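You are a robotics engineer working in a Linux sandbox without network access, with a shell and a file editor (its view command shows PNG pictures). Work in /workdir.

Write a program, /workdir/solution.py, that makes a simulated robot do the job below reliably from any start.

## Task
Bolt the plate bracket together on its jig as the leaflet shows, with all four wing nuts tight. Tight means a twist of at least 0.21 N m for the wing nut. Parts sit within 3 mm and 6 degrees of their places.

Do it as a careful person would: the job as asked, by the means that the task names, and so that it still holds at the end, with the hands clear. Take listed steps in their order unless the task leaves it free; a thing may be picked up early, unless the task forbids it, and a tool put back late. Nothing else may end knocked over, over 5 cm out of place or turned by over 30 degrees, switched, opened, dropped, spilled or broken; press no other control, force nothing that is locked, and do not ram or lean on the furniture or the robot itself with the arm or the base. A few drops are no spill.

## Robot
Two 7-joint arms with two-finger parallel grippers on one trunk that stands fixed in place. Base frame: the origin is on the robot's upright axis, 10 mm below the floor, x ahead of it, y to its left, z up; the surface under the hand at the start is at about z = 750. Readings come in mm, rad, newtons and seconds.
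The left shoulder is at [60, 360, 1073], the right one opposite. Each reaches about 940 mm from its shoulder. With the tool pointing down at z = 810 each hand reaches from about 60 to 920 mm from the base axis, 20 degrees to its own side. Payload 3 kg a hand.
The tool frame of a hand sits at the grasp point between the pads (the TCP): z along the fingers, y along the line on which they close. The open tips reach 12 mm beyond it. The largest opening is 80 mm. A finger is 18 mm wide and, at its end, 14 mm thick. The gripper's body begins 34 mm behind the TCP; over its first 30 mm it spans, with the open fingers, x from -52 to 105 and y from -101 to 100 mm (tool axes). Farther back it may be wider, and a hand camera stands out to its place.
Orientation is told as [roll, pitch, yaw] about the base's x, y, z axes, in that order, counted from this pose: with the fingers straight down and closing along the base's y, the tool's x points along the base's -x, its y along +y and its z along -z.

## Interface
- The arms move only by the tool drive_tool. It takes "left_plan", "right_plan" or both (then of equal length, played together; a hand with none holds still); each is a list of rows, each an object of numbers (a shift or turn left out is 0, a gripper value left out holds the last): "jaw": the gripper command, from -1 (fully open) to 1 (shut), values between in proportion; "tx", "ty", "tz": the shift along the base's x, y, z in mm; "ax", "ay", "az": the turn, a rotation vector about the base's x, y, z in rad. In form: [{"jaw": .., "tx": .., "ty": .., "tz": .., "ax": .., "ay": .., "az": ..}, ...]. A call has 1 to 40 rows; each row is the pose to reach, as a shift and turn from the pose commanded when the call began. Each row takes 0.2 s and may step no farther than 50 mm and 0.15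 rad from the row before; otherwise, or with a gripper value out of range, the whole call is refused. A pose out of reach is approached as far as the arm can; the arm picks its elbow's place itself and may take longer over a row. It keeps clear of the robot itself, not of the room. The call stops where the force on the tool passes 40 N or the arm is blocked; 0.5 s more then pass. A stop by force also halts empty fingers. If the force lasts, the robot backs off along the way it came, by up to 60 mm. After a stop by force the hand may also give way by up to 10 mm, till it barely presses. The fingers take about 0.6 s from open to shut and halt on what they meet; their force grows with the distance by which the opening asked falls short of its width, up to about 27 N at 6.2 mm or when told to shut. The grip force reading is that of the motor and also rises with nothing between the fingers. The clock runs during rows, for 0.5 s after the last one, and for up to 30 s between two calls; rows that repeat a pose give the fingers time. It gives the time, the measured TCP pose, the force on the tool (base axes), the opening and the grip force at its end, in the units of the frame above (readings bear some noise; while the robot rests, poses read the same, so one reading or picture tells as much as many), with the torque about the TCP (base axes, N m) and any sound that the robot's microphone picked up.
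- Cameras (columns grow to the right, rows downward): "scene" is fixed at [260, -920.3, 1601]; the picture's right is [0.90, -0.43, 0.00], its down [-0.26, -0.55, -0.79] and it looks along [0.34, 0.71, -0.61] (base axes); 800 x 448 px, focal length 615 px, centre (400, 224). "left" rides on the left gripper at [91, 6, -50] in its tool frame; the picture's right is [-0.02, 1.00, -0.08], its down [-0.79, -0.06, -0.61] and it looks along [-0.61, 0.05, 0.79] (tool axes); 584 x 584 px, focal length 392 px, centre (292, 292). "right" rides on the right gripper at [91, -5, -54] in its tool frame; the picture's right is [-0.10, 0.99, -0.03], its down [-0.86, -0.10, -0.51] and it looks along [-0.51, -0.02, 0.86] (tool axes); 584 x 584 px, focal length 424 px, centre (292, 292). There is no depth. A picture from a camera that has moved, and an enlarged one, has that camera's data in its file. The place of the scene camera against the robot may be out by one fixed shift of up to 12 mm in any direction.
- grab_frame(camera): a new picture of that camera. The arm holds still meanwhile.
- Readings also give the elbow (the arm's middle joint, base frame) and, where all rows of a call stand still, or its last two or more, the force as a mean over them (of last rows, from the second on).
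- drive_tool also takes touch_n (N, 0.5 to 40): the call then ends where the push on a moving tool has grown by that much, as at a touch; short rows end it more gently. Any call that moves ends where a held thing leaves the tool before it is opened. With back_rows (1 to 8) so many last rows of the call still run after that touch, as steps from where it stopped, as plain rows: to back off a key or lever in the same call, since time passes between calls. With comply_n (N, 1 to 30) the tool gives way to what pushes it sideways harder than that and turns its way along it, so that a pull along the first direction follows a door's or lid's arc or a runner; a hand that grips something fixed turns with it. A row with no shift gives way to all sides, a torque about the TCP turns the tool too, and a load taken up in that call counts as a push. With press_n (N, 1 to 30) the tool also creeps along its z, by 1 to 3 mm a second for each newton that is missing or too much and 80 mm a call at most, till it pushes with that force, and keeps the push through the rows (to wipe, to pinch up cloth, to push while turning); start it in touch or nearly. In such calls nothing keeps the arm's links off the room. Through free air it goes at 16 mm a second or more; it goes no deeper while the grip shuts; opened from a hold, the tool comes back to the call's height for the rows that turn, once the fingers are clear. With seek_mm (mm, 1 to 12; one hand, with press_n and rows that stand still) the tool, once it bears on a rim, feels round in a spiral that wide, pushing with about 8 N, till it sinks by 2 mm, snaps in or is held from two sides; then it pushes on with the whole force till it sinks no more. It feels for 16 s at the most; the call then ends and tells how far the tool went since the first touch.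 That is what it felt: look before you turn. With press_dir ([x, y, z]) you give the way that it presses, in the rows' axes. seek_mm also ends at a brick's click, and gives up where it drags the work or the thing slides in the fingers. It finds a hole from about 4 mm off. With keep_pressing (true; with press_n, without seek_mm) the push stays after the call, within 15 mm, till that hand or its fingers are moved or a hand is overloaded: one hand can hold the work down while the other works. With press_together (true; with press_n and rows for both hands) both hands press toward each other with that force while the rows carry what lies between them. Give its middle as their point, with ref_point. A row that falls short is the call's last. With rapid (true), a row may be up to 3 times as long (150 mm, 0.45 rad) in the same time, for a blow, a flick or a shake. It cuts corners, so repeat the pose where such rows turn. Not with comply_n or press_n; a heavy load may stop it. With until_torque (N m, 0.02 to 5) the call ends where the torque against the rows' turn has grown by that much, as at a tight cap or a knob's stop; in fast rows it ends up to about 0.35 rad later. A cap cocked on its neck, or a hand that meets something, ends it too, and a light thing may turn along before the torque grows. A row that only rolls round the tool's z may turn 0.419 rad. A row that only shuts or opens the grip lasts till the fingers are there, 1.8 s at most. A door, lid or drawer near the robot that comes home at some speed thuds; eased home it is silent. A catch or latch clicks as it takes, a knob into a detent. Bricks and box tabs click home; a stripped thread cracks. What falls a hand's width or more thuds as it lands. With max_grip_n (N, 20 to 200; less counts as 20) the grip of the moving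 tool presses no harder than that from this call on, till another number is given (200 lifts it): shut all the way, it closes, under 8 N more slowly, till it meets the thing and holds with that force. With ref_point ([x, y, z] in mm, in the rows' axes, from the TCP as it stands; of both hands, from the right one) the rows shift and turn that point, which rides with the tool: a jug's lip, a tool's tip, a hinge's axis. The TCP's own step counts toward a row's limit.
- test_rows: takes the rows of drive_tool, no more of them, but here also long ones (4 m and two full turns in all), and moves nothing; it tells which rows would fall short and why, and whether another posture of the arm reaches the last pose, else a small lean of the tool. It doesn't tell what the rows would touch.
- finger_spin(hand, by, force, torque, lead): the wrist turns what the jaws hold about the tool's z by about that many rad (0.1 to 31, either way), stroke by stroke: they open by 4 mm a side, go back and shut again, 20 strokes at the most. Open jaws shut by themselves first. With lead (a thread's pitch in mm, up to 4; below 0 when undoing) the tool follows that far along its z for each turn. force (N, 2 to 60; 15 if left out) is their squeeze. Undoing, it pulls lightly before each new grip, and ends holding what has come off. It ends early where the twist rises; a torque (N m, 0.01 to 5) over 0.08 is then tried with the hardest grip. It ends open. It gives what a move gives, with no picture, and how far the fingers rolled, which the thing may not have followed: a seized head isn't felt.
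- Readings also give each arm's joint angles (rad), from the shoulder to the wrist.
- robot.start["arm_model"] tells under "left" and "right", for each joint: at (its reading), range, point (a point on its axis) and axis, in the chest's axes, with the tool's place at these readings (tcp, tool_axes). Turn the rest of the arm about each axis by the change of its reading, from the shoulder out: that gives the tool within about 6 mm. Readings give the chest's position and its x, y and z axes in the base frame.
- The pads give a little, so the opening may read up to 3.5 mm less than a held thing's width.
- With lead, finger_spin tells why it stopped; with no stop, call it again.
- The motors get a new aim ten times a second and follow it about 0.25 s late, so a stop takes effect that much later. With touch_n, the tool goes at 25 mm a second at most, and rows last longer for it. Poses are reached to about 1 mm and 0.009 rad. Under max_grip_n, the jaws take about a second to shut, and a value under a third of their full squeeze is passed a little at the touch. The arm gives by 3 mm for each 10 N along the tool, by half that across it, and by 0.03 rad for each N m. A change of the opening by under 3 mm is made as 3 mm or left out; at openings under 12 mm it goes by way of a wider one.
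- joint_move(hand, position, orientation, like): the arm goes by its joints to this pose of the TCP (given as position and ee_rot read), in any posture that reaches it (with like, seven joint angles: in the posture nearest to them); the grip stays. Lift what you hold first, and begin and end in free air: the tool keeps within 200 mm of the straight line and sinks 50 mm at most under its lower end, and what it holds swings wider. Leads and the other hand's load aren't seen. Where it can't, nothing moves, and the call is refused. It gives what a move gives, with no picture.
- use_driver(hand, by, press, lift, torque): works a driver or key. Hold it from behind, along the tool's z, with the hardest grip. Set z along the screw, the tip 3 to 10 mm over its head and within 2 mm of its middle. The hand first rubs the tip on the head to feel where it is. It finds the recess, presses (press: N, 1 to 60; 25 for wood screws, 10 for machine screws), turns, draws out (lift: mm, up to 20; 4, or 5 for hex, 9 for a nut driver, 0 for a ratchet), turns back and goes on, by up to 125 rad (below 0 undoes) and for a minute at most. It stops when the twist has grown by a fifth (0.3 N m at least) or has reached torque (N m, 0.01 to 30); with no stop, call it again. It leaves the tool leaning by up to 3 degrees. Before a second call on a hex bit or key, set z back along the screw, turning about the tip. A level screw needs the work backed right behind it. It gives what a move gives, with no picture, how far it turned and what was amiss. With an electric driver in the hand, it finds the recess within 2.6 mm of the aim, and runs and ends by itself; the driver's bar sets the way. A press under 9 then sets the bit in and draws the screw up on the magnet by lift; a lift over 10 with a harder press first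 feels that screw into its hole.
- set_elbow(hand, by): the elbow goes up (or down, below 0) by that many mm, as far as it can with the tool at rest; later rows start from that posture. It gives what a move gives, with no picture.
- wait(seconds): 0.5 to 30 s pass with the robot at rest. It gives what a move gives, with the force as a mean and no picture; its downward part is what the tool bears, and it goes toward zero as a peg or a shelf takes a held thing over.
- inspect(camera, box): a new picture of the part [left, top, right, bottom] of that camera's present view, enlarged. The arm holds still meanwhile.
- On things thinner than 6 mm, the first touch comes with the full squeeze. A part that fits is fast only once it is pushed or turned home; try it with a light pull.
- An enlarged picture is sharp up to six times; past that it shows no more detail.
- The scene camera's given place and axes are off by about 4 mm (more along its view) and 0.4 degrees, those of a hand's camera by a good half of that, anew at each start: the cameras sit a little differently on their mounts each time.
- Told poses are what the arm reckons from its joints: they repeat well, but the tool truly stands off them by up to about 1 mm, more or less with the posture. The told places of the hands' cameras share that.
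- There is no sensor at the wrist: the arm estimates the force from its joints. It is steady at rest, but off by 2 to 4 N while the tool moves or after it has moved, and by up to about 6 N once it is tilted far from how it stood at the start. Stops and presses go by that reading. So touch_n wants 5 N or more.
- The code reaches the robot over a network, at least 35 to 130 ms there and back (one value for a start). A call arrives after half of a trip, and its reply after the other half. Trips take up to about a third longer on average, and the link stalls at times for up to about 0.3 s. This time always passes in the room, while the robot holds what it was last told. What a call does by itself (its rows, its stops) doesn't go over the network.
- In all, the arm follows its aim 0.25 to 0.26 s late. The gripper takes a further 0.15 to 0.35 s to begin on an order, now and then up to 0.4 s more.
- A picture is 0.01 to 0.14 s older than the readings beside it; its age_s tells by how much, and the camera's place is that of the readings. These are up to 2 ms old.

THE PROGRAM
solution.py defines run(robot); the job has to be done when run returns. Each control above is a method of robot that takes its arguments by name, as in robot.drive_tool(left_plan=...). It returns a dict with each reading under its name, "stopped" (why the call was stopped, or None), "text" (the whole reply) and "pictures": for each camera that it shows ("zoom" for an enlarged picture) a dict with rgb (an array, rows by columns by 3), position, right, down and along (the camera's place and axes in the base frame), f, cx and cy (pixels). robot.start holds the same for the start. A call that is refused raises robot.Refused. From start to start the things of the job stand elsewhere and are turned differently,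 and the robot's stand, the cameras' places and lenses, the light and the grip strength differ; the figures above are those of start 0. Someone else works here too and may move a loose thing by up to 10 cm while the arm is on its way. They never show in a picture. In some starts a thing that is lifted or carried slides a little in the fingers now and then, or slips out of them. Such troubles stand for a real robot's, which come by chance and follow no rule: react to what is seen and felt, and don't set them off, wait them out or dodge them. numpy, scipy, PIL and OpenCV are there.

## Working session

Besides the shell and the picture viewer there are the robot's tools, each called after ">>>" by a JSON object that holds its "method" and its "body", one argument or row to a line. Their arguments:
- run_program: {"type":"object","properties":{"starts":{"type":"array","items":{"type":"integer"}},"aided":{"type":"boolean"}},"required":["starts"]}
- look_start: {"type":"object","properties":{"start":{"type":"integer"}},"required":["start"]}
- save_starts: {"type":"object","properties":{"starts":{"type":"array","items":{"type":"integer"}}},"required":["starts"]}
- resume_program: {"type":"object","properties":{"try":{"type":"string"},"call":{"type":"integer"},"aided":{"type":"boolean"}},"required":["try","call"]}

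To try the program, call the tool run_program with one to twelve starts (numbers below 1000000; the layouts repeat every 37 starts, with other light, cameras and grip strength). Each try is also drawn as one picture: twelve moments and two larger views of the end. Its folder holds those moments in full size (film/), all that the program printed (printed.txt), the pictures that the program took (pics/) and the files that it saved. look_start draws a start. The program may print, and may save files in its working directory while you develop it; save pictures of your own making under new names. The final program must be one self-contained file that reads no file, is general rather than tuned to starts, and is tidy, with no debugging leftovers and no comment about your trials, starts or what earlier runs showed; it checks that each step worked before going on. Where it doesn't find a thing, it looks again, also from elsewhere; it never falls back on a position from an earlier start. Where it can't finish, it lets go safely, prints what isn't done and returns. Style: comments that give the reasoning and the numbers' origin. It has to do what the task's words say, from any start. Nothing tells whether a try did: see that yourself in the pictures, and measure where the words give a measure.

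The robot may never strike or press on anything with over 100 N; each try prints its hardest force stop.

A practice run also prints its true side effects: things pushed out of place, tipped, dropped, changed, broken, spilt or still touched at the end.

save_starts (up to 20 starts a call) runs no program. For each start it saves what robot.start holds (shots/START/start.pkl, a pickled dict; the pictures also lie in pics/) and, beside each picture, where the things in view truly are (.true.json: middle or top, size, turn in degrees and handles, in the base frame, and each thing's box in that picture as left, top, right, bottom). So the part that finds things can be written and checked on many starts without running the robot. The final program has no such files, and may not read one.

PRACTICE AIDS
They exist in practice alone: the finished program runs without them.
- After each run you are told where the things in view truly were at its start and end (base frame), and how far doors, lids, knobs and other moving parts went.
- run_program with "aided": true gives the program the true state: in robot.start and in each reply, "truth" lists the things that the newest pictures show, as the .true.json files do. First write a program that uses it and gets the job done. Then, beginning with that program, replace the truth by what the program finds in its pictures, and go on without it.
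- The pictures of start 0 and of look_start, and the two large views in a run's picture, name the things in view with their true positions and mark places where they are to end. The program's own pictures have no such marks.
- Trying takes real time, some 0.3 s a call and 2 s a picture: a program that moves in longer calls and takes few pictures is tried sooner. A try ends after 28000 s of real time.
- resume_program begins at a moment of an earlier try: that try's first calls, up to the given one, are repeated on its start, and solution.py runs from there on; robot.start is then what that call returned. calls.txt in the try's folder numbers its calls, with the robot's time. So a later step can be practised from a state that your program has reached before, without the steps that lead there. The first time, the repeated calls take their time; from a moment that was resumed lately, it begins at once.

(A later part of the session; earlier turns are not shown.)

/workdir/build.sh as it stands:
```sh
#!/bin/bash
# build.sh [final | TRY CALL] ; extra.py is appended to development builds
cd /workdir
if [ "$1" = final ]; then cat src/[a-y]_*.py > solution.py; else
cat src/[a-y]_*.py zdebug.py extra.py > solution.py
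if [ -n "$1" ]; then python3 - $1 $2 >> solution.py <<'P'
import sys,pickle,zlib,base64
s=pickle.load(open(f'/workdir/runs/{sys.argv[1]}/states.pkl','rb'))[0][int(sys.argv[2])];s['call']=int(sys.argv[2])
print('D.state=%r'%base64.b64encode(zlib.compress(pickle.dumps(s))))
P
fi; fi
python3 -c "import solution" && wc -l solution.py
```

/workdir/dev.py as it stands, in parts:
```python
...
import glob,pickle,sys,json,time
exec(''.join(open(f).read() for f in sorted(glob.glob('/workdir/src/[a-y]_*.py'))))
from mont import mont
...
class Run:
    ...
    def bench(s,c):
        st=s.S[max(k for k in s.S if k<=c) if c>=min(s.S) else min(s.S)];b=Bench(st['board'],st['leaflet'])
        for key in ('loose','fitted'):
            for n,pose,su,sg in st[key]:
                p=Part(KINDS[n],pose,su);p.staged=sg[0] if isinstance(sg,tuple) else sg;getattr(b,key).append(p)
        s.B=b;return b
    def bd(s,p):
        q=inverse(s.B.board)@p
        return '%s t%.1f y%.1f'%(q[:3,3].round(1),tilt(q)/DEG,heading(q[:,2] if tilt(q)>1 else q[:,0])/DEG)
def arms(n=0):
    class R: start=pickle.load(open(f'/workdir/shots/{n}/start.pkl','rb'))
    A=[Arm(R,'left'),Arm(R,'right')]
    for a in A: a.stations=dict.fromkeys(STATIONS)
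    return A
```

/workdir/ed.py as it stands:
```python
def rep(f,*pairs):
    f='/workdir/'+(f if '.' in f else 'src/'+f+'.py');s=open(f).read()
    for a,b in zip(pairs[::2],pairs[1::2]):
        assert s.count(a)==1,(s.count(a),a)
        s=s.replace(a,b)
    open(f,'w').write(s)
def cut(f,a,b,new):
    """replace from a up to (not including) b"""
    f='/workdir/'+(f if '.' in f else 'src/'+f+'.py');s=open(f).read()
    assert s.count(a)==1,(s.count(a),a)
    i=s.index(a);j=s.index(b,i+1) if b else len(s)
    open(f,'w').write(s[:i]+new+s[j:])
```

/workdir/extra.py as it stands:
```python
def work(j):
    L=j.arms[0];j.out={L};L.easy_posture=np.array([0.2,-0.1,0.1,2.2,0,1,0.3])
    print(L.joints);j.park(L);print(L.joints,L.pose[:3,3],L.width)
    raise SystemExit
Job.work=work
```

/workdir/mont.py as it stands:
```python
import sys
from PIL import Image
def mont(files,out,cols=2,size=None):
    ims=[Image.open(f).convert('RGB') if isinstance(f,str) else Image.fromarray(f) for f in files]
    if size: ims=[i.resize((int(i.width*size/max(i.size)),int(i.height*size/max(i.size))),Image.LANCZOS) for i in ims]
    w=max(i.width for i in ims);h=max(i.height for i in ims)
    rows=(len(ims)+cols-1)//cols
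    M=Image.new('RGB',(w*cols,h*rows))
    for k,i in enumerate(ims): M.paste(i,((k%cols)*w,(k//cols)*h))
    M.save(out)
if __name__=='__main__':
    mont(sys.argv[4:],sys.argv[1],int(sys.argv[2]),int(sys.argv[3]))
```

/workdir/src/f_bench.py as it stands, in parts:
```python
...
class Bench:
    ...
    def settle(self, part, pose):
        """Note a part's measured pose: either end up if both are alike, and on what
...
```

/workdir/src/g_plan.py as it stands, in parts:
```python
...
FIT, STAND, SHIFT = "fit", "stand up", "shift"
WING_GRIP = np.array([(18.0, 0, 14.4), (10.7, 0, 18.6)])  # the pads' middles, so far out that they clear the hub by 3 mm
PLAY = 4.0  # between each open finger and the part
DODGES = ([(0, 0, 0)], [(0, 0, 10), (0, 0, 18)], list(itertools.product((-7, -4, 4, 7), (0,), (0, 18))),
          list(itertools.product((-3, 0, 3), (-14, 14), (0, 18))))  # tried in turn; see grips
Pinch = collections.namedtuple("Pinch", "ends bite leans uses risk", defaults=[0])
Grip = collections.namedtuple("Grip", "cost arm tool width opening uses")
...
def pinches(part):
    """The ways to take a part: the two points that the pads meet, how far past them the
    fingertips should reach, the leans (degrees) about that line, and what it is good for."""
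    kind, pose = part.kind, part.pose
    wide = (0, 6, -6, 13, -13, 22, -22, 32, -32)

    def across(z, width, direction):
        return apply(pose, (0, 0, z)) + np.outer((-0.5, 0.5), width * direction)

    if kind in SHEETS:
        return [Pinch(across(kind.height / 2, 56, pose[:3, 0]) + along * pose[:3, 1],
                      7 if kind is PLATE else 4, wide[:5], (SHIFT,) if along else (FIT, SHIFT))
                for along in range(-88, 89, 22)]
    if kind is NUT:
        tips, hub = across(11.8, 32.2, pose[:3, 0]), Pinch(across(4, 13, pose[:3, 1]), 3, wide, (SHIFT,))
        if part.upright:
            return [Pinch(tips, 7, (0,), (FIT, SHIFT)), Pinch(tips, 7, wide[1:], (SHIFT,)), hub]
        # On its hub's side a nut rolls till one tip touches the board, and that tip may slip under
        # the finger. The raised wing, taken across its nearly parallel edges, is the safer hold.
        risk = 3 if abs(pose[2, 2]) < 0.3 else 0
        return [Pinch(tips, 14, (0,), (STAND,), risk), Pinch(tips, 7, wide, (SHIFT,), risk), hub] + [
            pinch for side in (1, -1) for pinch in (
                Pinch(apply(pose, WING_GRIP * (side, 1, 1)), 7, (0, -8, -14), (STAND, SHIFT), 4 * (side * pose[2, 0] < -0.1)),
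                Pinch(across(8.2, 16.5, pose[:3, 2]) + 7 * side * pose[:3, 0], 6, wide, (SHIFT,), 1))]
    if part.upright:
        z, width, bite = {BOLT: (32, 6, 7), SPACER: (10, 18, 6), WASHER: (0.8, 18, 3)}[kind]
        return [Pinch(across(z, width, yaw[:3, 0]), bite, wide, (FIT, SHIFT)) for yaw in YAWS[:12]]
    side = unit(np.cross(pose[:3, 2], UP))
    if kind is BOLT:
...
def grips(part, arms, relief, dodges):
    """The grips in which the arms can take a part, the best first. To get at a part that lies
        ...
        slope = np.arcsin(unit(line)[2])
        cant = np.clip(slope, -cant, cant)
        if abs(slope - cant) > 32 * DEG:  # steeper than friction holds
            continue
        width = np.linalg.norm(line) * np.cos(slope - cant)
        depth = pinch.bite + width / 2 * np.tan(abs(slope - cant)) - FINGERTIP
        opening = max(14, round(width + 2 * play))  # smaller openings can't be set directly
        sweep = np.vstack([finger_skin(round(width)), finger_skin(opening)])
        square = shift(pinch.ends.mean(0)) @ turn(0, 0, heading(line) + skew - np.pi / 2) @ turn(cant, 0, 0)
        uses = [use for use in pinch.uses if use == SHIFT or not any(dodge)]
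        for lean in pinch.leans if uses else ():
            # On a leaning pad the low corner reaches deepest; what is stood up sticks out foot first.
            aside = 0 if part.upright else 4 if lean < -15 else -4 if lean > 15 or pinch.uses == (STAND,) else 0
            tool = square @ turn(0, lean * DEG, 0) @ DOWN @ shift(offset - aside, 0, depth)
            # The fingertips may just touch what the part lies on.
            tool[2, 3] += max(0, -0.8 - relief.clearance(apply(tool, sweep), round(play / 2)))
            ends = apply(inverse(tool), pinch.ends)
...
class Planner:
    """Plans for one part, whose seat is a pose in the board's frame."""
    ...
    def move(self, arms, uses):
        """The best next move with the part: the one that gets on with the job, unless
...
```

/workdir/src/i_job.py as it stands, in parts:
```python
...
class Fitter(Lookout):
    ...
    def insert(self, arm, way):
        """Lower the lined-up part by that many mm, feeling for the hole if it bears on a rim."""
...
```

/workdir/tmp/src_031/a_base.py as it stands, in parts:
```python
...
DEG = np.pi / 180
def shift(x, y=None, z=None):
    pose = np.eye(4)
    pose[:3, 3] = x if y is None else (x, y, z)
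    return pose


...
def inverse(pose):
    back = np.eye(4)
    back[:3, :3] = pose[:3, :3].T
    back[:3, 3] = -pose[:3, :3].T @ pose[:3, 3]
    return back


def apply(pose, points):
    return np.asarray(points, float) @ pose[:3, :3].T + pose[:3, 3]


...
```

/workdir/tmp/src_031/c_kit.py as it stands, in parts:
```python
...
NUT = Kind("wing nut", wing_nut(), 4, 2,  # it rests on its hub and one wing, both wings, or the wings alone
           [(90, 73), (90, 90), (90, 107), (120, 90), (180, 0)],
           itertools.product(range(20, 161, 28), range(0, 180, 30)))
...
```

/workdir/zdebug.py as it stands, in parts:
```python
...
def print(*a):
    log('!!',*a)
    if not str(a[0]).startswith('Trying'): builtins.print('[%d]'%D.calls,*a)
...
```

```bash
cd /workdir && cat > tmp/e.py <<'E'
import sys;sys.path.insert(0,'/workdir')
from ed import *
rep('g_plan','''WING_GRIP = np.array([(18.0, 0, 14.4), (10.7, 0, 18.6)])  # the pads' middles, so far out that they clear the hub by 3 mm
''','''WING_EDGES = np.array([(15.0, 0, 9.2), (7.7, 0, 13.4)])  # facing points on the two long edges of a wing
WING_PADS = np.array([3.0, 0, 5.2])  # from there to the pads' middles, so that they clear the hub by 3 mm
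''','''"ends bite leans uses risk", defaults=[0])''','''"ends bite leans uses risk pads", defaults=[0, 0])''',
'''    fingertips should reach, the leans (degrees) about that line, and what it is good for."""''',
'''    fingertips should reach, the leans (degrees) about that line, what it is good for, a
    cost for its risk, and how far from those points the pads' middles are to be."""''',
'square = shift(pinch.ends.mean(0)) @','square = shift(pinch.ends.mean(0) + pinch.pads) @')
cut('g_plan','        return [Pinch(tips, 14, (0,), (STAND,), risk)','    if part.upright:\n        z, width','''        found = [Pinch(tips, 14, (0,), (STAND,), risk), Pinch(tips, 7, wide, (SHIFT,), risk), hub]
        for side in (1, -1):
            wing = pose @ np.diag([side, side, 1, 1])
            found += [Pinch(apply(wing, WING_EDGES), 7, (0, -8, -14), (STAND, SHIFT), 2 * (wing[2, 0] < -0.1),
                            wing[:3, :3] @ WING_PADS),
                      Pinch(across(8.2, 16.5, pose[:3, 2]) + 7 * wing[:3, 0], 6, wide, (SHIFT,), 1)]
        return found
''')
E
python3 tmp/e.py; cat > t15.py <<'E'
from dev import *
A=arms(0)
R=Run('031_start119');b=R.bench(785)
p=[p for p in b.loose if p.kind is NUT and (inverse(b.board)@p.pose)[0,3]<-225][0]
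for pose in (p.pose,R.P[790][4][0]):
  b.settle(p,pose);print(R.bd(p.pose),'slope',np.arcsin(p.pose[2,0])/DEG)
  pl=Planner(b,A,p,shift(0,30,45))
  for dodges in DODGES[:3]:
    for g in grips(p,A[1:],pl.relief,dodges)[:7]:
        print('  %.1f w%.1f op%d'%(g.cost,g.width,g.opening),g.uses,apply(inverse(b.board),g.tool[:3,3]).round(1),g.tool[:3,2].round(2),(inverse(p.pose)@g.tool)[:3,3].round(1))
    print()
  m=pl.move(A,(FIT,STAND,SHIFT));print(m.use,m.cost,m.grip.width,m.grip.tool[:3,2])
E
python3 t15.py
```

```text
[-238.2 -190.     0.3] t87.9 y-52.8 slope 2.7195557167419855
  0.7 w8.4 op16 ['stand up', 'shift'] [-216.8 -194.4   11.2] [-0.  0. -1.] [14.8  9.6 16.9]
  0.7 w8.4 op16 ['stand up', 'shift'] [-216.8 -194.4   11.2] [ 0. -0. -1.] [14.8  9.6 16.9]
  0.9 w8.4 op16 ['stand up', 'shift'] [-217.5 -194.2   12.3] [ 0.12 -0.07 -0.99] [14.5 10.8 16.3]
  1.0 w8.4 op16 ['stand up', 'shift'] [-217.9 -194.    13. ] [ 0.21 -0.12 -0.97] [14.3 11.5 15.9]
  1.7 w8.4 op14 ['stand up', 'shift'] [-216.8 -194.4   11.2] [-0.  0. -1.] [14.8  9.6 16.9]
  1.7 w8.4 op14 ['stand up', 'shift'] [-216.8 -194.4   11.2] [ 0. -0. -1.] [14.8  9.6 16.9]
  1.9 w8.4 op14 ['stand up', 'shift'] [-217.5 -194.2   12.3] [ 0.12 -0.07 -0.99] [14.5 10.8 16.3]

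  1.0 w8.4 op16 ['shift'] [-216.9 -194.5   11.7] [ 0.01  0.02 -1.  ] [14.7 10.2 16.9]
  1.0 w8.4 op16 ['shift'] [-216.9 -194.5   11.7] [ 0.01  0.02 -1.  ] [14.7 10.2 16.9]
  1.0 w8.4 op16 ['shift'] [-216.9 -194.5   11.7] [ 0.01  0.02 -1.  ] [14.7 10.2 16.9]
  1.0 w8.4 op16 ['shift'] [-216.9 -194.5   11.7] [ 0.01  0.02 -1.  ] [14.7 10.2 16.9]
  1.0 w8.4 op16 ['shift'] [-218.  -194.1   13.3] [ 0.22 -0.1  -0.97] [14.2 11.8 15.9]
  1.0 w8.4 op16 ['shift'] [-218.  -194.1   13.3] [ 0.22 -0.1  -0.97] [14.2 11.8 15.9]
  1.4 w8.4 op16 ['shift'] [-217.5 -194.3   12.5] [ 0.13 -0.05 -0.99] [14.4 11.  16.4]

  0.7 w8.4 op16 ['shift'] [-223.3 -191.7   11.2] [-0.  0. -1.] [11.3 10.  10.8]
  0.7 w8.4 op16 ['shift'] [-220.5 -192.9   11.2] [-0.  0. -1.] [12.8  9.9 13.4]
  0.7 w8.4 op16 ['shift'] [-220.5 -192.9   11.2] [ 0. -0. -1.] [12.8  9.9 13.4]
  0.7 w8.4 op16 ['shift'] [-223.3 -191.7   11.2] [ 0. -0. -1.] [11.3 10.  10.8]
  1.0 w8.4 op16 ['shift'] [-223.3 -191.8   11.7] [ 0.01  0.02 -1.  ] [11.2 10.5 10.9]
  1.0 w8.4 op16 ['shift'] [-220.6 -193.    11.7] [ 0.01  0.02 -1.  ] [12.7 10.4 13.5]
  1.0 w8.4 op16 ['shift'] [-220.6 -193.    11.7] [ 0.01  0.02 -1.  ] [12.7 10.4 13.5]

stand up 4.024891183050021 8.419760838748113 [-0.  0. -1.]
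[-239.3 -189.    -2.8] t81.5 y-54.4 slope 22.6961162682324
  0.0 w8.1 op16 ['stand up', 'shift'] [-219.6 -193.9   11.2] [-0.  0. -1.] [16.7  5.5 17.4]
  0.0 w8.1 op16 ['stand up', 'shift'] [-219.6 -193.9   11.2] [ 0. -0. -1.] [16.7  5.5 17.4]
  0.3 w8.1 op16 ['stand up', 'shift'] [-220.1 -193.7   12.3] [ 0.13 -0.06 -0.99] [16.8  6.7 17.1]
  0.8 w8.1 op16 ['stand up', 'shift'] [-220.5 -193.6   13. ] [ 0.22 -0.11 -0.97] [16.9  7.4 16.9]
  1.0 w8.1 op14 ['stand up', 'shift'] [-219.6 -193.9   11.2] [-0.  0. -1.] [16.7  5.5 17.4]
  1.0 w8.1 op14 ['stand up', 'shift'] [-219.6 -193.9   11.2] [ 0. -0. -1.] [16.7  5.5 17.4]
  1.3 w8.1 op16 ['stand up', 'shift'] [-219.1 -194.1   12.3] [-0.13  0.06 -0.99] [17.4  6.3 18. ]

  2.7 w16.5 op24 ['shift'] [-231.4 -191.5   12.4] [-0.26 -0.31 -0.92] [10.  10.9  8.8]
  2.7 w16.5 op24 ['shift'] [-231.4 -191.5   12.4] [-0.26 -0.31 -0.92] [10.  10.9  8.8]
  2.7 w16.5 op24 ['shift'] [-230.6 -191.2   11.7] [ 0.16 -0.08 -0.98] [10.5 10.   8.9]
  2.7 w16.5 op24 ['shift'] [-230.6 -191.2   11.7] [ 0.16 -0.08 -0.98] [10.5 10.   8.9]
  3.0 w16.5 op24 ['shift'] [-231.4 -191.5   12.4] [-0.26 -0.31 -0.92] [10.  10.9  8.8]
  3.0 w16.5 op24 ['shift'] [-231.4 -191.5   12.4] [-0.26 -0.31 -0.92] [10.  10.9  8.8]
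  3.0 w16.5 op24 ['shift'] [-231.2 -191.6   10.8] [ 0.27 -0.01 -0.96] [9.5 9.4 8.8]

  0.0 w8.1 op16 ['shift'] [-226.2 -191.5   11.2] [-0.  0. -1.] [13.4  7.8 11.7]
  0.0 w8.1 op16 ['shift'] [-223.3 -192.5   11.2] [-0.  0. -1.] [14.8  6.8 14.1]
  0.0 w8.1 op16 ['shift'] [-223.3 -192.5   11.2] [ 0. -0. -1.] [14.8  6.8 14.1]
  0.0 w8.1 op16 ['shift'] [-226.2 -191.5   11.2] [ 0. -0. -1.] [13.4  7.8 11.7]
  0.6 w8.1 op16 ['shift'] [-223.8 -192.4   12.3] [ 0.13 -0.06 -0.99] [15.   8.  13.9]
  0.6 w8.1 op16 ['shift'] [-225.6 -191.7   12.3] [-0.13  0.06 -0.99] [14.1  8.6 12.3]
  0.9 w8.1 op16 ['shift'] [-226.6 -191.3   12.3] [ 0.13 -0.06 -0.99] [13.6  9.  11.4]

stand up 3.219306164592192 8.13055767042129 [-0.  0. -1.]
```

```bash
cd /workdir && cp tmp/extra_full.py extra.py && cat extra.py && ./build.sh && cp -r src tmp/src_041
```

```text
D.stop=lambda j,k,s: D.sim>3500
2206 solution.py
```

>>> {"method": "run_program", "body": {
  "starts": [148,150,151,152,153,155,156,158,159,161,163,167]
}}

```text
start 148: the program ran to its end; ended at 3561 s after 1955 calls; force stops 0; side effects: none; picture: runs/041_start148/film.png
truly, at the start (base frame, mm): slim bracket plate middle [661.0, 46.0, 765.0], turned 86.0 degrees; grey felt liner middle [779.0, 234.0, 766.0], turned 168.0 degrees; slim bracket plate middle [787.0, 347.0, 765.0], turned 180.0 degrees; long bolt middle [781.0, -261.0, 769.0], turned 5.0 degrees; white spacer middle [776.0, -341.0, 758.0], turned 27.0 degrees; wide washer middle [694.0, -132.0, 761.0], turned -75.0 degrees; long bolt middle [838.0, -283.0, 769.0], turned -4.0 degrees; white spacer middle [585.0, -257.0, 758.0], turned -120.0 degrees; wide washer middle [688.0, -190.0, 761.0], turned 97.0 degrees; long bolt middle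 [589.0, -180.0, 769.0], turned 27.0 degrees; white spacer middle [864.0, -147.0, 758.0], turned 98.0 degrees; wide washer middle [682.0, -247.0, 761.0], turned 73.0 degrees; long bolt middle [739.0, -105.0, 769.0], turned -83.0 degrees; white spacer middle [843.0, -335.0, 758.0], turned -103.0 degrees; wide washer middle [676.0, -304.0, 761.0], turned -98.0 degrees; wing nut middle [599.0, -332.0, 756.0], turned 22.0 degrees
truly, at the end (base frame, mm): slim bracket plate middle [796.0, 28.0, 773.0], turned 84.0 degrees; grey felt liner middle [796.0, 28.0, 777.0], turned 84.0 degrees; slim bracket plate middle [796.0, 28.0, 797.0], turned 84.0 degrees; wide washer middle [805.0, 118.0, 800.0], turned -170.0 degrees; white spacer middle [787.0, -61.0, 788.0], turned -126.0 degrees; white spacer middle [805.0, 118.0, 788.0], turned 113.0 degrees; long bolt middle [787.0, -61.0, 787.0], turned -162.0 degrees; wing nut middle [787.0, -61.0, 810.0], turned -160.0 degrees; label middle [669.0, -677.0, 816.0], turned -96.0 degrees; label feeder middle [710.0, -681.0, 778.0], turned -96.0 degrees; mailer left inner wall middle [631.0, -830.0, 743.0], turned to -0.0 degrees (shut 90.0, open 0.0); mailer left wall top middle [630.0, -864.0, 743.0], turned to -0.0 degrees (shut 90.0, open 0.0); mailer left front ear middle [543.0, -908.0, 742.0], turned to -0.0 degrees (shut 90.0, open 0.0)
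truly, parts that move: mailer left inner wall turns from 90 (shut) to 0 (open) degrees: -0 at the start, -0 to -0 on the way, -0 at the end; mailer left wall top turns from 90 (shut) to 0 (open) degrees: -0 at the start, -0 to -0 on the way, -0 at the end; mailer left front ear turns from 90 (shut) to 0 (open) degrees: -0 at the start, -0 to -0 on the way, -0 at the end
[1955] fitted 18 real 3408 MB 355

start 150: the program ran to its end; ended at 2075 s after 1074 calls; force stops 0; side effects: none; picture: runs/041_start150/film.png
truly, at the start (base frame, mm): slim bracket plate middle [630.0, 230.0, 767.0], turned 95.0 degrees; grey felt liner middle [710.0, 442.0, 768.0], turned 166.0 degrees; slim bracket plate middle [696.0, 554.0, 767.0], turned 4.0 degrees; long bolt middle [590.0, 175.0, 771.0], turned -56.0 degrees; white spacer middle [534.0, 143.0, 751.0], turned -84.0 degrees; wide washer middle [701.0, 68.0, 762.0], turned -88.0 degrees; long bolt middle [853.0, 356.0, 771.0], turned -22.0 degrees; white spacer middle [829.0, -152.0, 751.0], turned -168.0 degrees; wide washer middle [707.0, 10.0, 762.0], turned -70.0 degrees; long bolt middle [596.0, -99.0, 771.0], turned 161.0 degrees; white spacer middle [640.0, -80.0, 759.0], turned 35.0 degrees; wide washer middle [714.0, -47.0, 762.0], turned 112.0 degrees; long bolt middle [850.0, 160.0, 771.0], turned -136.0 degrees; white spacer middle [641.0, -157.0, 759.0], turned 166.0 degrees; wide washer middle [720.0, -105.0, 762.0], turned 110.0 degrees; wing nut middle [770.0, 20.0, 758.0], turned -120.0 degrees
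truly, at the end (base frame, mm): slim bracket plate middle [767.0, 247.0, 775.0], turned 96.0 degrees; grey felt liner middle [767.0, 247.0, 779.0], turned 96.0 degrees; slim bracket plate middle [767.0, 247.0, 799.0], turned 96.0 degrees; long bolt middle [777.0, 157.0, 789.0], turned -96.0 degrees; white spacer middle [763.0, 277.0, 789.0], turned -144.0 degrees; wide washer middle [770.0, 217.0, 801.0], turned -69.0 degrees; long bolt middle [764.0, 277.0, 789.0], turned -36.0 degrees; white spacer middle [757.0, 337.0, 789.0], turned -22.0 degrees; long bolt middle [757.0, 336.0, 789.0], turned -155.0 degrees; wide washer middle [757.0, 336.0, 801.0], turned 147.0 degrees; wing nut middle [770.0, 217.0, 810.0], turned -151.0 degrees; wing nut middle [757.0, 336.0, 810.0], turned -149.0 degrees; wing nut middle [764.0, 277.0, 810.0], turned -169.0 degrees; wing nut middle [777.0, 157.0, 810.0], turned -167.0 degrees; mailer left front ear middle [692.0, -687.0, 744.0], turned to -0.0 degrees (shut 90.0, open 0.0); label middle [791.0, -470.0, 817.0], turned -84.0 degrees
truly, parts that move: mailer left front ear turns from 90 (shut) to 0 (open) degrees: -0 at the start, -0 to -0 on the way, -0 at the end
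[1072] The bracket is bolted together, with all four wing nuts tight.
[1074] fitted 19 real 2864 MB 349

start 151: the program ran to its end; ended at 875 s after 436 calls; force stops 1, the hardest at 89 N; side effects: none; picture: runs/041_start151/film.png
truly, at the start (base frame, mm): slim bracket plate middle [576.0, 227.0, 755.0], turned 86.0 degrees; grey felt liner middle [680.0, 421.0, 756.0], turned 163.0 degrees; slim bracket plate middle [694.0, 535.0, 755.0], turned 180.0 degrees; long bolt middle [682.0, 21.0, 759.0], turned -166.0 degrees; white spacer middle [620.0, -153.0, 748.0], turned 156.0 degrees; wide washer middle [614.0, 54.0, 750.0], turned -105.0 degrees; long bolt middle [460.0, -48.0, 750.0], turned -123.0 degrees; white spacer middle [780.0, 119.0, 748.0], turned 177.0 degrees; wide washer middle [611.0, -4.0, 750.0], turned 90.0 degrees; long bolt middle [671.0, 60.0, 759.0], turned -172.0 degrees; white spacer middle [629.0, 243.0, 748.0], turned -98.0 degrees; wide washer middle [606.0, -61.0, 750.0], turned -96.0 degrees; long bolt middle [811.0, 157.0, 759.0], turned -69.0 degrees; white spacer middle [546.0, 4.0, 748.0], turned -55.0 degrees; wide washer middle [603.0, -119.0, 750.0], turned -101.0 degrees; wing nut middle [709.0, 2.0, 746.0], turned 109.0 degrees
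truly, at the end (base frame, mm): slim bracket plate middle [710.0, 219.0, 763.0], turned 86.0 degrees; grey felt liner middle [587.0, 452.0, 755.0], turned 160.0 degrees; slim bracket plate middle [679.0, 474.0, 749.0], turned 165.0 degrees; long bolt middle [709.0, 189.0, 777.0], turned 146.0 degrees; white spacer middle [620.0, -153.0, 748.0], turned 156.0 degrees; wide washer middle [614.0, 55.0, 750.0], turned -105.0 degrees; long bolt middle [713.0, 249.0, 777.0], turned -154.0 degrees; white spacer middle [780.0, 119.0, 748.0], turned 177.0 degrees; wide washer middle [611.0, -3.0, 750.0], turned 90.0 degrees; long bolt middle [705.0, 129.0, 777.0], turned 147.0 degrees; white spacer middle [630.0, 244.0, 748.0], turned -98.0 degrees; wide washer middle [606.0, -61.0, 750.0], turned -96.0 degrees; long bolt middle [717.0, 309.0, 777.0], turned -93.0 degrees; white spacer middle [546.0, 5.0, 748.0], turned -55.0 degrees; wide washer middle [603.0, -118.0, 750.0], turned -101.0 degrees; wing nut middle [709.0, 1.0, 746.0], turned 109.0 degrees
[434] Not finished: too many tries have failed. Parts still to fit: {'liner': 1, 'spacer': 4, 'plate': 1, 'washer': 4, 'wing nut': 4}. Wing nuts tight: 0 of 4.
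[436] fitted 5 real 958 MB 366

start 152: the program ran to its end; ended at 1774 s after 950 calls; force stops 0; side effects: none; picture: runs/041_start152/film.png
truly, at the start (base frame, mm): slim bracket plate middle [602.0, 305.0, 771.0], turned 97.0 degrees; grey felt liner middle [672.0, 513.0, 772.0], turned -6.0 degrees; slim bracket plate middle [660.0, 620.0, 771.0], turned -1.0 degrees; long bolt middle [618.0, 444.0, 775.0], turned 38.0 degrees; white spacer middle [543.0, 385.0, 764.0], turned -150.0 degrees; wide washer middle [672.0, 142.0, 767.0], turned -103.0 degrees; long bolt middle [728.0, 142.0, 775.0], turned 109.0 degrees; white spacer middle [570.0, -83.0, 764.0], turned -39.0 degrees; wide washer middle [680.0, 85.0, 767.0], turned 96.0 degrees; long bolt middle [790.0, 64.0, 775.0], turned 166.0 degrees; white spacer middle [841.0, 142.0, 764.0], turned 80.0 degrees; wide washer middle [687.0, 27.0, 767.0], turned 105.0 degrees; long bolt middle [863.0, 215.0, 766.0], turned -46.0 degrees; white spacer middle [677.0, -89.0, 755.0], turned -28.0 degrees; wide washer middle [694.0, -31.0, 767.0], turned -107.0 degrees; wing nut middle [801.0, 5.0, 762.0], turned 80.0 degrees
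truly, at the end (base frame, mm): slim bracket plate middle [736.0, 322.0, 779.0], turned 97.0 degrees; grey felt liner middle [736.0, 322.0, 783.0], turned -83.0 degrees; slim bracket plate middle [736.0, 322.0, 803.0], turned -83.0 degrees; long bolt middle [747.0, 232.0, 793.0], turned 25.0 degrees; white spacer middle [747.0, 233.0, 794.0], turned -158.0 degrees; wide washer middle [740.0, 292.0, 805.0], turned -86.0 degrees; long bolt middle [740.0, 292.0, 793.0], turned 86.0 degrees; wide washer middle [747.0, 232.0, 805.0], turned 112.0 degrees; long bolt middle [732.0, 351.0, 793.0], turned 144.0 degrees; white spacer middle [732.0, 351.0, 794.0], turned 101.0 degrees; long bolt middle [725.0, 411.0, 793.0], turned -96.0 degrees; wide washer middle [725.0, 411.0, 805.0], turned -58.0 degrees; wing nut middle [725.0, 411.0, 814.0], turned -143.0 degrees; wing nut middle [747.0, 232.0, 814.0], turned -153.0 degrees; wing nut middle [732.0, 351.0, 814.0], turned -133.0 degrees; wing nut middle [740.0, 292.0, 814.0], turned -138.0 degrees
[948] The bracket is bolted together, with all four wing nuts tight.
[950] fitted 19 real 2699 MB 362

start 153: the program ran to its end; ended at 1854 s after 944 calls; force stops 0; side effects: none; picture: runs/041_start153/film.png
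truly, at the start (base frame, mm): slim bracket plate middle [570.0, 254.0, 768.0], turned 88.0 degrees; grey felt liner middle [668.0, 454.0, 769.0], turned 172.0 degrees; slim bracket plate middle [674.0, 557.0, 768.0], turned -1.0 degrees; long bolt middle [632.0, 258.0, 772.0], turned 102.0 degrees; white spacer middle [475.0, -91.0, 761.0], turned 141.0 degrees; wide washer middle [613.0, 82.0, 764.0], turned -64.0 degrees; long bolt middle [632.0, 234.0, 772.0], turned -107.0 degrees; white spacer middle [769.0, -35.0, 761.0], turned 137.0 degrees; wide washer middle [612.0, 25.0, 764.0], turned 106.0 degrees; long bolt middle [794.0, -151.0, 763.0], turned -14.0 degrees; white spacer middle [471.0, -54.0, 761.0], turned 32.0 degrees; wide washer middle [609.0, -33.0, 764.0], turned -110.0 degrees; long bolt middle [634.0, 114.0, 772.0], turned 141.0 degrees; white spacer middle [482.0, -30.0, 761.0], turned -167.0 degrees; wide washer middle [606.0, -91.0, 764.0], turned 74.0 degrees; wing nut middle [490.0, 218.0, 759.0], turned -116.0 degrees
truly, at the end (base frame, mm): slim bracket plate middle [705.0, 249.0, 776.0], turned 88.0 degrees; grey felt liner middle [705.0, 249.0, 780.0], turned 88.0 degrees; slim bracket plate middle [705.0, 249.0, 800.0], turned -92.0 degrees; long bolt middle [701.0, 159.0, 790.0], turned 77.0 degrees; wide washer middle [708.0, 339.0, 802.0], turned -33.0 degrees; long bolt middle [704.0, 219.0, 790.0], turned -162.0 degrees; white spacer middle [708.0, 339.0, 791.0], turned 163.0 degrees; wide washer middle [702.0, 159.0, 803.0], turned 117.0 degrees; long bolt middle [709.0, 339.0, 790.0], turned -45.0 degrees; long bolt middle [706.0, 279.0, 790.0], turned 134.0 degrees; wing nut middle [709.0, 339.0, 812.0], turned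 -146.0 degrees; wing nut middle [701.0, 159.0, 812.0], turned -162.0 degrees; wing nut middle [706.0, 279.0, 812.0], turned -157.0 degrees; wing nut middle [704.0, 219.0, 812.0], turned -122.0 degrees; mailer left front ear middle [494.0, -664.0, 745.0], turned to -0.0 degrees (shut 90.0, open 0.0); label middle [623.0, -463.0, 819.0], turned -92.0 degrees
truly, parts that move: mailer left front ear turns from 90 (shut) to 0 (open) degrees: -0 at the start, -0 to -0 on the way, -0 at the end
[942] The bracket is bolted together, with all four wing nuts tight.
[944] fitted 19 real 2755 MB 361

start 155: the program did not end by itself; ended at 119 s after 62 calls; force stops 0; side effects: none; picture: runs/041_start155/film.png
truly, at the start (base frame, mm): slim bracket plate middle [662.0, 197.0, 772.0], turned 93.0 degrees; grey felt liner middle [755.0, 397.0, 773.0], turned 157.0 degrees; slim bracket plate middle [762.0, 509.0, 772.0], turned -20.0 degrees; long bolt middle [809.0, -124.0, 776.0], turned 91.0 degrees; white spacer middle [636.0, 22.0, 765.0], turned -73.0 degrees; wide washer middle [717.0, 28.0, 768.0], turned -77.0 degrees; long bolt middle [670.0, -22.0, 776.0], turned -54.0 degrees; white spacer middle [889.0, -108.0, 765.0], turned 101.0 degrees; wide washer middle [717.0, -30.0, 768.0], turned 98.0 degrees; long bolt middle [806.0, -14.0, 776.0], turned 127.0 degrees; white spacer middle [685.0, -171.0, 765.0], turned 26.0 degrees; wide washer middle [718.0, -88.0, 768.0], turned 103.0 degrees; long bolt middle [732.0, -199.0, 767.0], turned -148.0 degrees; white spacer middle [874.0, -166.0, 765.0], turned 121.0 degrees; wide washer middle [718.0, -146.0, 768.0], turned 104.0 degrees; wing nut middle [623.0, -97.0, 763.0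], turned -164.0 degrees
truly, at the end (base frame, mm): slim bracket plate middle [662.0, 197.0, 772.0], turned 93.0 degrees; grey felt liner middle [755.0, 397.0, 773.0], turned 157.0 degrees; slim bracket plate middle [762.0, 509.0, 772.0], turned -20.0 degrees; long bolt middle [809.0, -124.0, 776.0], turned 91.0 degrees; white spacer middle [636.0, 22.0, 765.0], turned -73.0 degrees; wide washer middle [717.0, 28.0, 768.0], turned -77.0 degrees; long bolt middle [670.0, -22.0, 776.0], turned -54.0 degrees; white spacer middle [889.0, -108.0, 765.0], turned 101.0 degrees; wide washer middle [717.0, -30.0, 768.0], turned 98.0 degrees; long bolt middle [806.0, -14.0, 776.0], turned 127.0 degrees; white spacer middle [685.0, -171.0, 765.0], turned 26.0 degrees; wide washer middle [718.0, -88.0, 768.0], turned 103.0 degrees; long bolt middle [732.0, -199.0, 767.0], turned -148.0 degrees; white spacer middle [874.0, -166.0, 765.0], turned 121.0 degrees; wide washer middle [718.0, -146.0, 768.0], turned 104.0 degrees; wing nut middle [623.0, -97.0, 763.0], turned -164.0 degrees

start 156: the program ran to its end; ended at 3603 s after 1844 calls; force stops 0; side effects: none; picture: runs/041_start156/film.png
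truly, at the start (base frame, mm): slim bracket plate middle [520.0, 70.0, 768.0], turned -96.0 degrees; grey felt liner middle [640.0, 263.0, 769.0], turned 5.0 degrees; slim bracket plate middle [647.0, 366.0, 768.0], turned 12.0 degrees; long bolt middle [748.0, -147.0, 763.0], turned -170.0 degrees; white spacer middle [439.0, 63.0, 760.0], turned -133.0 degrees; wide washer middle [552.0, -105.0, 763.0], turned 98.0 degrees; long bolt middle [622.0, -250.0, 772.0], turned 86.0 degrees; white spacer middle [398.0, -275.0, 760.0], turned 162.0 degrees; wide washer middle [546.0, -162.0, 763.0], turned -112.0 degrees; long bolt middle [550.0, -310.0, 772.0], turned 52.0 degrees; white spacer middle [379.0, -188.0, 751.0], turned -105.0 degrees; wide washer middle [540.0, -221.0, 763.0], turned -107.0 degrees; long bolt middle [544.0, -333.0, 763.0], turned -116.0 degrees; white spacer middle [470.0, -83.0, 760.0], turned 77.0 degrees; wide washer middle [534.0, -277.0, 763.0], turned -87.0 degrees; wing nut middle [404.0, -116.0, 750.0], turned 33.0 degrees
truly, at the end (base frame, mm): slim bracket plate middle [655.0, 56.0, 776.0], turned -96.0 degrees; grey felt liner middle [655.0, 56.0, 779.0], turned -96.0 degrees; slim bracket plate middle [655.0, 56.0, 799.0], turned -96.0 degrees; long bolt middle [645.0, -34.0, 790.0], turned -165.0 degrees; white spacer middle [663.0, 145.0, 790.0], turned -108.0 degrees; wide washer middle [646.0, -34.0, 802.0], turned 101.0 degrees; wide washer middle [658.0, 85.0, 802.0], turned -95.0 degrees; wide washer middle [664.0, 145.0, 802.0], turned -99.0 degrees; long bolt middle [664.0, 145.0, 790.0], turned -49.0 degrees; white spacer middle [645.0, -34.0, 790.0], turned 70.0 degrees; wing nut middle [658.0, 85.0, 811.0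], turned -150.0 degrees; wing nut middle [664.0, 145.0, 811.0], turned -138.0 degrees; wing nut middle [645.0, -34.0, 811.0], turned 10.0 degrees; wing nut middle [652.0, 26.0, 811.0], turned -164.0 degrees; label middle [524.0, -650.0, 818.0], turned -96.0 degrees; label feeder middle [565.0, -654.0, 781.0], turned -96.0 degrees
[1841] The bracket is bolted together, with all four wing nuts tight.
[1844] fitted 19 real 3829 MB 354

start 158: the program ran to its end; ended at 2127 s after 917 calls; force stops 0; side effects: none; picture: runs/041_start158/film.png
truly, at the start (base frame, mm): slim bracket plate middle [609.0, 149.0, 769.0], turned 87.0 degrees; grey felt liner middle [710.0, 348.0, 770.0], turned 155.0 degrees; slim bracket plate middle [722.0, 453.0, 769.0], turned 167.0 degrees; long bolt middle [541.0, 79.0, 773.0], turned -51.0 degrees; white spacer middle [823.0, -151.0, 762.0], turned 63.0 degrees; wide washer middle [650.0, -24.0, 765.0], turned 69.0 degrees; long bolt middle [770.0, -63.0, 773.0], turned -179.0 degrees; white spacer middle [818.0, -203.0, 762.0], turned -117.0 degrees; wide washer middle [648.0, -81.0, 765.0], turned 104.0 degrees; long bolt middle [667.0, 32.0, 773.0], turned -121.0 degrees; white spacer middle [829.0, 154.0, 762.0], turned 4.0 degrees; wide washer middle [645.0, -139.0, 765.0], turned 99.0 degrees; long bolt middle [693.0, -61.0, 773.0], turned -32.0 degrees; white spacer middle [601.0, -238.0, 762.0], turned 82.0 degrees; wide washer middle [642.0, -197.0, 765.0], turned 90.0 degrees; wing nut middle [521.0, -120.0, 760.0], turned -12.0 degrees
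truly, at the end (base frame, mm): slim bracket plate middle [745.0, 142.0, 777.0], turned 87.0 degrees; grey felt liner middle [745.0, 142.0, 781.0], turned 87.0 degrees; slim bracket plate middle [744.0, 143.0, 801.0], turned 87.0 degrees; long bolt middle [742.0, 113.0, 791.0], turned -99.0 degrees; white spacer middle [749.0, 232.0, 792.0], turned 88.0 degrees; wide washer middle [740.0, 53.0, 804.0], turned 84.0 degrees; long bolt middle [748.0, 232.0, 791.0], turned 147.0 degrees; wide washer middle [743.0, 113.0, 804.0], turned 96.0 degrees; long bolt middle [739.0, 53.0, 791.0], turned -159.0 degrees; white spacer middle [740.0, 53.0, 792.0], turned -4.0 degrees; long bolt middle [745.0, 172.0, 791.0], turned -99.0 degrees; wide washer middle [748.0, 233.0, 804.0], turned 124.0 degrees; wing nut middle [742.0, 113.0, 814.0], turned -146.0 degrees; wing nut middle [847.0, -56.0, 752.0], turned -71.0 degrees; wing nut middle [739.0, 53.0, 814.0], turned -120.0 degrees; wing nut middle [745.0, 172.0, 814.0], turned -151.0 degrees
[914] Not finished: too many tries have failed. Parts still to fit: {'wing nut': 1}. Wing nuts tight: 0 of 4.
[917] fitted 18 real 3797 MB 357

start 159: the program ran to its end; ended at 1711 s after 905 calls; force stops 0; side effects: none; picture: runs/041_start159/film.png
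truly, at the start (base frame, mm): slim bracket plate middle [612.0, 149.0, 759.0], turned 93.0 degrees; grey felt liner middle [704.0, 353.0, 760.0], turned 3.0 degrees; slim bracket plate middle [698.0, 457.0, 759.0], turned 167.0 degrees; long bolt middle [765.0, -167.0, 763.0], turned -28.0 degrees; white spacer middle [531.0, -22.0, 751.0], turned -94.0 degrees; wide washer middle [668.0, -21.0, 754.0], turned 100.0 degrees; long bolt middle [847.0, 29.0, 763.0], turned -145.0 degrees; white spacer middle [521.0, -139.0, 742.0], turned 143.0 degrees; wide washer middle [669.0, -79.0, 754.0], turned 74.0 degrees; long bolt middle [563.0, -122.0, 763.0], turned 142.0 degrees; white spacer middle [847.0, 123.0, 751.0], turned -149.0 degrees; wide washer middle [670.0, -137.0, 754.0], turned 87.0 degrees; long bolt middle [651.0, -218.0, 763.0], turned -46.0 degrees; white spacer middle [837.0, -117.0, 751.0], turned 152.0 degrees; wide washer middle [672.0, -195.0, 754.0], turned -110.0 degrees; wing nut middle [836.0, 169.0, 750.0], turned -5.0 degrees
truly, at the end (base frame, mm): slim bracket plate middle [749.0, 151.0, 767.0], turned 92.0 degrees; grey felt liner middle [748.0, 151.0, 771.0], turned -88.0 degrees; slim bracket plate middle [748.0, 151.0, 791.0], turned 92.0 degrees; long bolt middle [746.0, 241.0, 781.0], turned 20.0 degrees; wide washer middle [749.0, 121.0, 793.0], turned 108.0 degrees; wide washer middle [751.0, 61.0, 793.0], turned 121.0 degrees; white spacer middle [748.0, 181.0, 781.0], turned -133.0 degrees; wide washer middle [747.0, 182.0, 793.0], turned 91.0 degrees; white spacer middle [745.0, 241.0, 781.0], turned 173.0 degrees; wide washer middle [746.0, 241.0, 793.0], turned -74.0 degrees; wing nut middle [746.0, 241.0, 802.0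], turned 45.0 degrees; wing nut middle [750.0, 61.0, 802.0], turned -149.0 degrees; wing nut middle [748.0, 181.0, 802.0], turned 64.0 degrees; wing nut middle [749.0, 121.0, 802.0], turned -145.0 degrees; label middle [711.0, -565.0, 810.0], turned -89.0 degrees; mailer left front ear middle [594.0, -773.0, 736.0], turned to -0.0 degrees (shut 90.0, open 0.0)
truly, parts that move: mailer left front ear turns from 90 (shut) to 0 (open) degrees: -0 at the start, -0 to -0 on the way, -0 at the end
[902] The bracket is bolted together, with all four wing nuts tight.
[905] fitted 19 real 2518 MB 361

start 161: the program ran to its end; ended at 1910 s after 1027 calls; force stops 0; side effects: none; picture: runs/041_start161/film.png
truly, at the start (base frame, mm): slim bracket plate middle [501.0, 158.0, 772.0], turned 89.0 degrees; grey felt liner middle [593.0, 356.0, 773.0], turned 172.0 degrees; slim bracket plate middle [604.0, 464.0, 772.0], turned -162.0 degrees; long bolt middle [760.0, -148.0, 752.0], turned -140.0 degrees; white spacer middle [415.0, -191.0, 765.0], turned 4.0 degrees; wide washer middle [549.0, -12.0, 768.0], turned 86.0 degrees; long bolt middle [717.0, 23.0, 776.0], turned 108.0 degrees; white spacer middle [485.0, -34.0, 765.0], turned 124.0 degrees; wide washer middle [548.0, -70.0, 768.0], turned -90.0 degrees; long bolt middle [670.0, 10.0, 776.0], turned 51.0 degrees; white spacer middle [736.0, -219.0, 765.0], turned -25.0 degrees; wide washer middle [547.0, -128.0, 768.0], turned -101.0 degrees; long bolt middle [579.0, 1.0, 776.0], turned 79.0 degrees; white spacer middle [399.0, -111.0, 756.0], turned -145.0 degrees; wide washer middle [547.0, -186.0, 768.0], turned 91.0 degrees; wing nut middle [736.0, 101.0, 763.0],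 turned 135.0 degrees
truly, at the end (base frame, mm): slim bracket plate middle [636.0, 157.0, 780.0], turned 89.0 degrees; grey felt liner middle [635.0, 157.0, 784.0], turned 89.0 degrees; slim bracket plate middle [635.0, 156.0, 804.0], turned 88.0 degrees; long bolt middle [637.0, 247.0, 794.0], turned -165.0 degrees; wide washer middle [637.0, 247.0, 806.0], turned 95.0 degrees; white spacer middle [632.0, 66.0, 795.0], turned 113.0 degrees; wing nut middle [637.0, 247.0, 815.0], turned 44.0 degrees; wing nut middle [636.0, 187.0, 815.0], turned -126.0 degrees; wing nut middle [633.0, 67.0, 815.0], turned 172.0 degrees; wing nut middle [634.0, 127.0, 815.0], turned 106.0 degrees; label middle [573.0, -557.0, 823.0], turned -91.0 degrees; label feeder middle [614.0, -558.0, 785.0], turned -91.0 degrees; mailer left inner wall middle [536.0, -683.0, 749.0], turned to 0.0 degrees (shut 90.0, open 0.0); mailer left wall top middle [536.0, -717.0, 749.0], turned to 0.0 degrees (shut 90.0, open 0.0); mailer left front ear middle [449.0, -761.0, 749.0], turned to -0.0 degrees (shut 90.0, open 0.0); mailer left outer wall middle [536.0, -752.0, 749.0], turned to -0.0 degrees (shut 90.0, open 0.0)
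truly, parts that move: mailer left inner wall turns from 90 (shut) to 0 (open) degrees: 0 at the start, 0 to 0 on the way, 0 at the end; mailer left wall top turns from 90 (shut) to 0 (open) degrees: 0 at the start, 0 to 0 on the way, 0 at the end; mailer left front ear turns from 90 (shut) to 0 (open) degrees: -0 at the start, -0 to -0 on the way, -0 at the end; mailer left outer wall turns from 90 (shut) to 0 (open) degrees: -0 at the start, -0 to -0 on the way, -0 at the end
[1024] The bracket is bolted together, with all four wing nuts tight.
[1027] fitted 19 real 3443 MB 361

start 163: the program ran to its end; ended at 1719 s after 917 calls; force stops 0; side effects: none; picture: runs/041_start163/film.png
truly, at the start (base frame, mm): slim bracket plate middle [449.0, 202.0, 760.0], turned 85.0 degrees; grey felt liner middle [567.0, 395.0, 761.0], turned -179.0 degrees; slim bracket plate middle [572.0, 499.0, 760.0], turned -22.0 degrees; long bolt middle [414.0, -39.0, 764.0], turned 175.0 degrees; white spacer middle [529.0, -187.0, 752.0], turned 40.0 degrees; wide washer middle [484.0, 28.0, 755.0], turned -82.0 degrees; long bolt middle [364.0, 167.0, 764.0], turned 23.0 degrees; white spacer middle [646.0, -152.0, 752.0], turned -144.0 degrees; wide washer middle [478.0, -30.0, 755.0], turned -112.0 degrees; long bolt middle [436.0, 25.0, 764.0], turned -126.0 degrees; white spacer middle [673.0, 87.0, 752.0], turned -120.0 degrees; wide washer middle [472.0, -88.0, 755.0], turned 89.0 degrees; long bolt middle [424.0, -91.0, 764.0], turned -93.0 degrees; white spacer middle [337.0, -63.0, 752.0], turned 91.0 degrees; wide washer middle [466.0, -146.0, 755.0], turned 84.0 degrees; wing nut middle [361.0, 97.0, 751.0], turned 16.0 degrees
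truly, at the end (base frame, mm): slim bracket plate middle [586.0, 188.0, 768.0], turned 84.0 degrees; grey felt liner middle [586.0, 187.0, 771.0], turned 84.0 degrees; slim bracket plate middle [585.0, 188.0, 791.0], turned -96.0 degrees; white spacer middle [594.0, 278.0, 782.0], turned -108.0 degrees; wide washer middle [594.0, 278.0, 794.0], turned 119.0 degrees; long bolt middle [595.0, 278.0, 782.0], turned -109.0 degrees; wide washer middle [589.0, 218.0, 794.0], turned 94.0 degrees; wing nut middle [582.0, 158.0, 803.0], turned -145.0 degrees; wing nut middle [595.0, 278.0, 803.0], turned 71.0 degrees; wing nut middle [589.0, 218.0, 803.0], turned -133.0 degrees; wing nut middle [576.0, 99.0, 803.0], turned -10.0 degrees; label middle [459.0, -518.0, 810.0], turned -96.0 degrees; label feeder middle [500.0, -522.0, 773.0], turned -96.0 degrees; mailer left inner wall middle [411.0, -639.0, 737.0], turned to 0.0 degrees (shut 90.0, open 0.0); mailer left wall top middle [408.0, -673.0, 737.0], turned to 0.0 degrees (shut 90.0, open 0.0); mailer left outer wall middle [404.0, -708.0, 737.0], turned to -0.0 degrees (shut 90.0, open 0.0)
truly, parts that move: mailer left inner wall turns from 90 (shut) to 0 (open) degrees: 0 at the start, 0 to 0 on the way, 0 at the end; mailer left wall top turns from 90 (shut) to 0 (open) degrees: 0 at the start, 0 to 0 on the way, 0 at the end; mailer left outer wall turns from 90 (shut) to 0 (open) degrees: -0 at the start, -0 to -0 on the way, -0 at the end
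[914] The bracket is bolted together, with all four wing nuts tight.
[917] fitted 19 real 2538 MB 352

start 167: the program ran to its end; ended at 1583 s after 854 calls; force stops 0; side effects: none; picture: runs/041_start167/film.png
truly, at the start (base frame, mm): slim bracket plate middle [507.0, 191.0, 765.0], turned 90.0 degrees; grey felt liner middle [603.0, 386.0, 766.0], turned 174.0 degrees; slim bracket plate middle [605.0, 498.0, 765.0], turned -165.0 degrees; long bolt middle [432.0, 56.0, 769.0], turned -131.0 degrees; white spacer middle [683.0, -124.0, 758.0], turned 27.0 degrees; wide washer middle [558.0, 18.0, 761.0], turned -105.0 degrees; long bolt middle [592.0, -128.0, 769.0], turned -161.0 degrees; white spacer middle [654.0, -155.0, 758.0], turned -158.0 degrees; wide washer middle [558.0, -40.0, 761.0], turned 101.0 degrees; long bolt middle [598.0, 47.0, 769.0], turned 32.0 degrees; white spacer middle [615.0, -38.0, 758.0], turned -145.0 degrees; wide washer middle [556.0, -98.0, 761.0], turned 92.0 degrees; long bolt middle [699.0, 46.0, 769.0], turned 18.0 degrees; white spacer middle [603.0, -162.0, 758.0], turned 101.0 degrees; wide washer middle [556.0, -156.0, 761.0], turned 87.0 degrees; wing nut middle [477.0, 336.0, 756.0], turned -130.0 degrees
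truly, at the end (base frame, mm): slim bracket plate middle [644.0, 188.0, 773.0], turned 90.0 degrees; grey felt liner middle [644.0, 188.0, 777.0], turned 90.0 degrees; slim bracket plate middle [644.0, 188.0, 797.0], turned 90.0 degrees; long bolt middle [645.0, 217.0, 787.0], turned -163.0 degrees; white spacer middle [644.0, 218.0, 788.0], turned 45.0 degrees; wide washer middle [645.0, 278.0, 800.0], turned -82.0 degrees; long bolt middle [645.0, 277.0, 787.0], turned -163.0 degrees; wide washer middle [644.0, 97.0, 800.0], turned 121.0 degrees; long bolt middle [644.0, 97.0, 787.0], turned 17.0 degrees; white spacer middle [644.0, 98.0, 788.0], turned -136.0 degrees; long bolt middle [644.0, 157.0, 787.0], turned -40.0 degrees; wing nut middle [645.0, 277.0, 809.0], turned -150.0 degrees; wing nut middle [644.0, 157.0, 809.0], turned -125.0 degrees; wing nut middle [645.0, 217.0, 809.0], turned -145.0 degrees; wing nut middle [644.0, 97.0, 809.0], turned -148.0 degrees; label middle [583.0, -527.0, 816.0], turned -91.0 degrees
[852] The bracket is bolted together, with all four wing nuts tight.
[854] fitted 19 real 2477 MB 361
```

```bash
cd /workdir; ls runs/041_start155 | grep -v '^d0'; cat runs/041_start155/printed.txt | tail; tail -5 runs/041_start155/log.txt | cut -c1-200; tail -3 runs/041_start155/calls.txt; tail -2 runs/041_start155/trace.txt | cut -c1-200; d=$(ls -d runs/*start78); echo $d; for x in $d; do tail -3 $x/log.txt | cut -c1-200; tail -2 $x/calls.txt; cat $x/printed.txt | tail -3; done
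```

```text
calls.txt
film
film.png
log.txt
pics
printed.txt
solution.py
trace.txt
  57  108.9    identify -> [ -72.91 -397.75   -0.56] bolt [ -73.74 -397.55   -8.62] t0.3 y1.8 [0.89, 0.41, 0.37, 0.37] (2.2s)
  58  108.9    identify -> [  -3.51 -216.9     8.04] bolt [   2.53 -214.06    0.31] t0.5 y37.2 [0.84, 0.24, 0.14, 0.34] (1.9s)
  59  108.9    identify -> [-121.34 -369.37    8.03] spacer [-119.92 -369.35    0.13] t0.4 y-4.4 [0.35, 0.92, 0.73, 0.2] (1.9s)
  60  108.9    identify -> [  -0.68 -325.64    8.06] bolt [   4.5  -323.56    0.04] t0.3 y1.4 [0.85, 0.22, 0.15, 0.32] (2.0s)
  61  108.9    identify -> [  72.79 -368.23    8.09] spacer [  68.14 -366.02    0.12] t0.2 y1.3 [0.24, 0.91, 0.78, 0.23] (1.4s)
60 115.8 s inspect
61 117.9 s inspect
62 119.4 s inspect
53 103.3 r at [ -58.2 -115.7  278.2] r124 step [-60.7 241.3 168.6] err [ 0.4 -0.5  0.1] [ 0.2  0.2 -0.1] F [-0.6 -0.2  0.4] -0.25 w 69.8 q [ 0.1  0.8  0.6  1.4 -0.6  0.6 -1.9] 
55 108.9 r at [ -89.5 -371.9  269.5] r0 step [ -29.2 -256.3   -8.3] err [ 0.1 -0.2  0.5] [ 0.2 -0.3 -0.1] F [ 1.3 -0.1 -0.4] -0.1 w 69.8 q [ 0.1  0.5  0.2  1.6 -0.1  1.1  0.1] 
runs/028_start78
  67  131.9    identify -> [  94.42 -188.49    8.1 ] spacer [  79.77 -189.89    0.06] t0.2 y-2.2 [0.25, 0.97, 0.68, 0.29] (3.1s)
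  68  131.9    identify -> [ -38.61 -179.49    8.04] bolt [ -31.46 -176.27    0.05] t0.1 y12.2 [0.89, 0.26, 0.22, 0.35] (3.1s)
  69  131.9    identify -> [  95.65 -125.87    8.08] None [0.49, 0.38, 0.18, 0.23] (4.8s)
69 144.7 s inspect
70 153.6 s drive_tool
```

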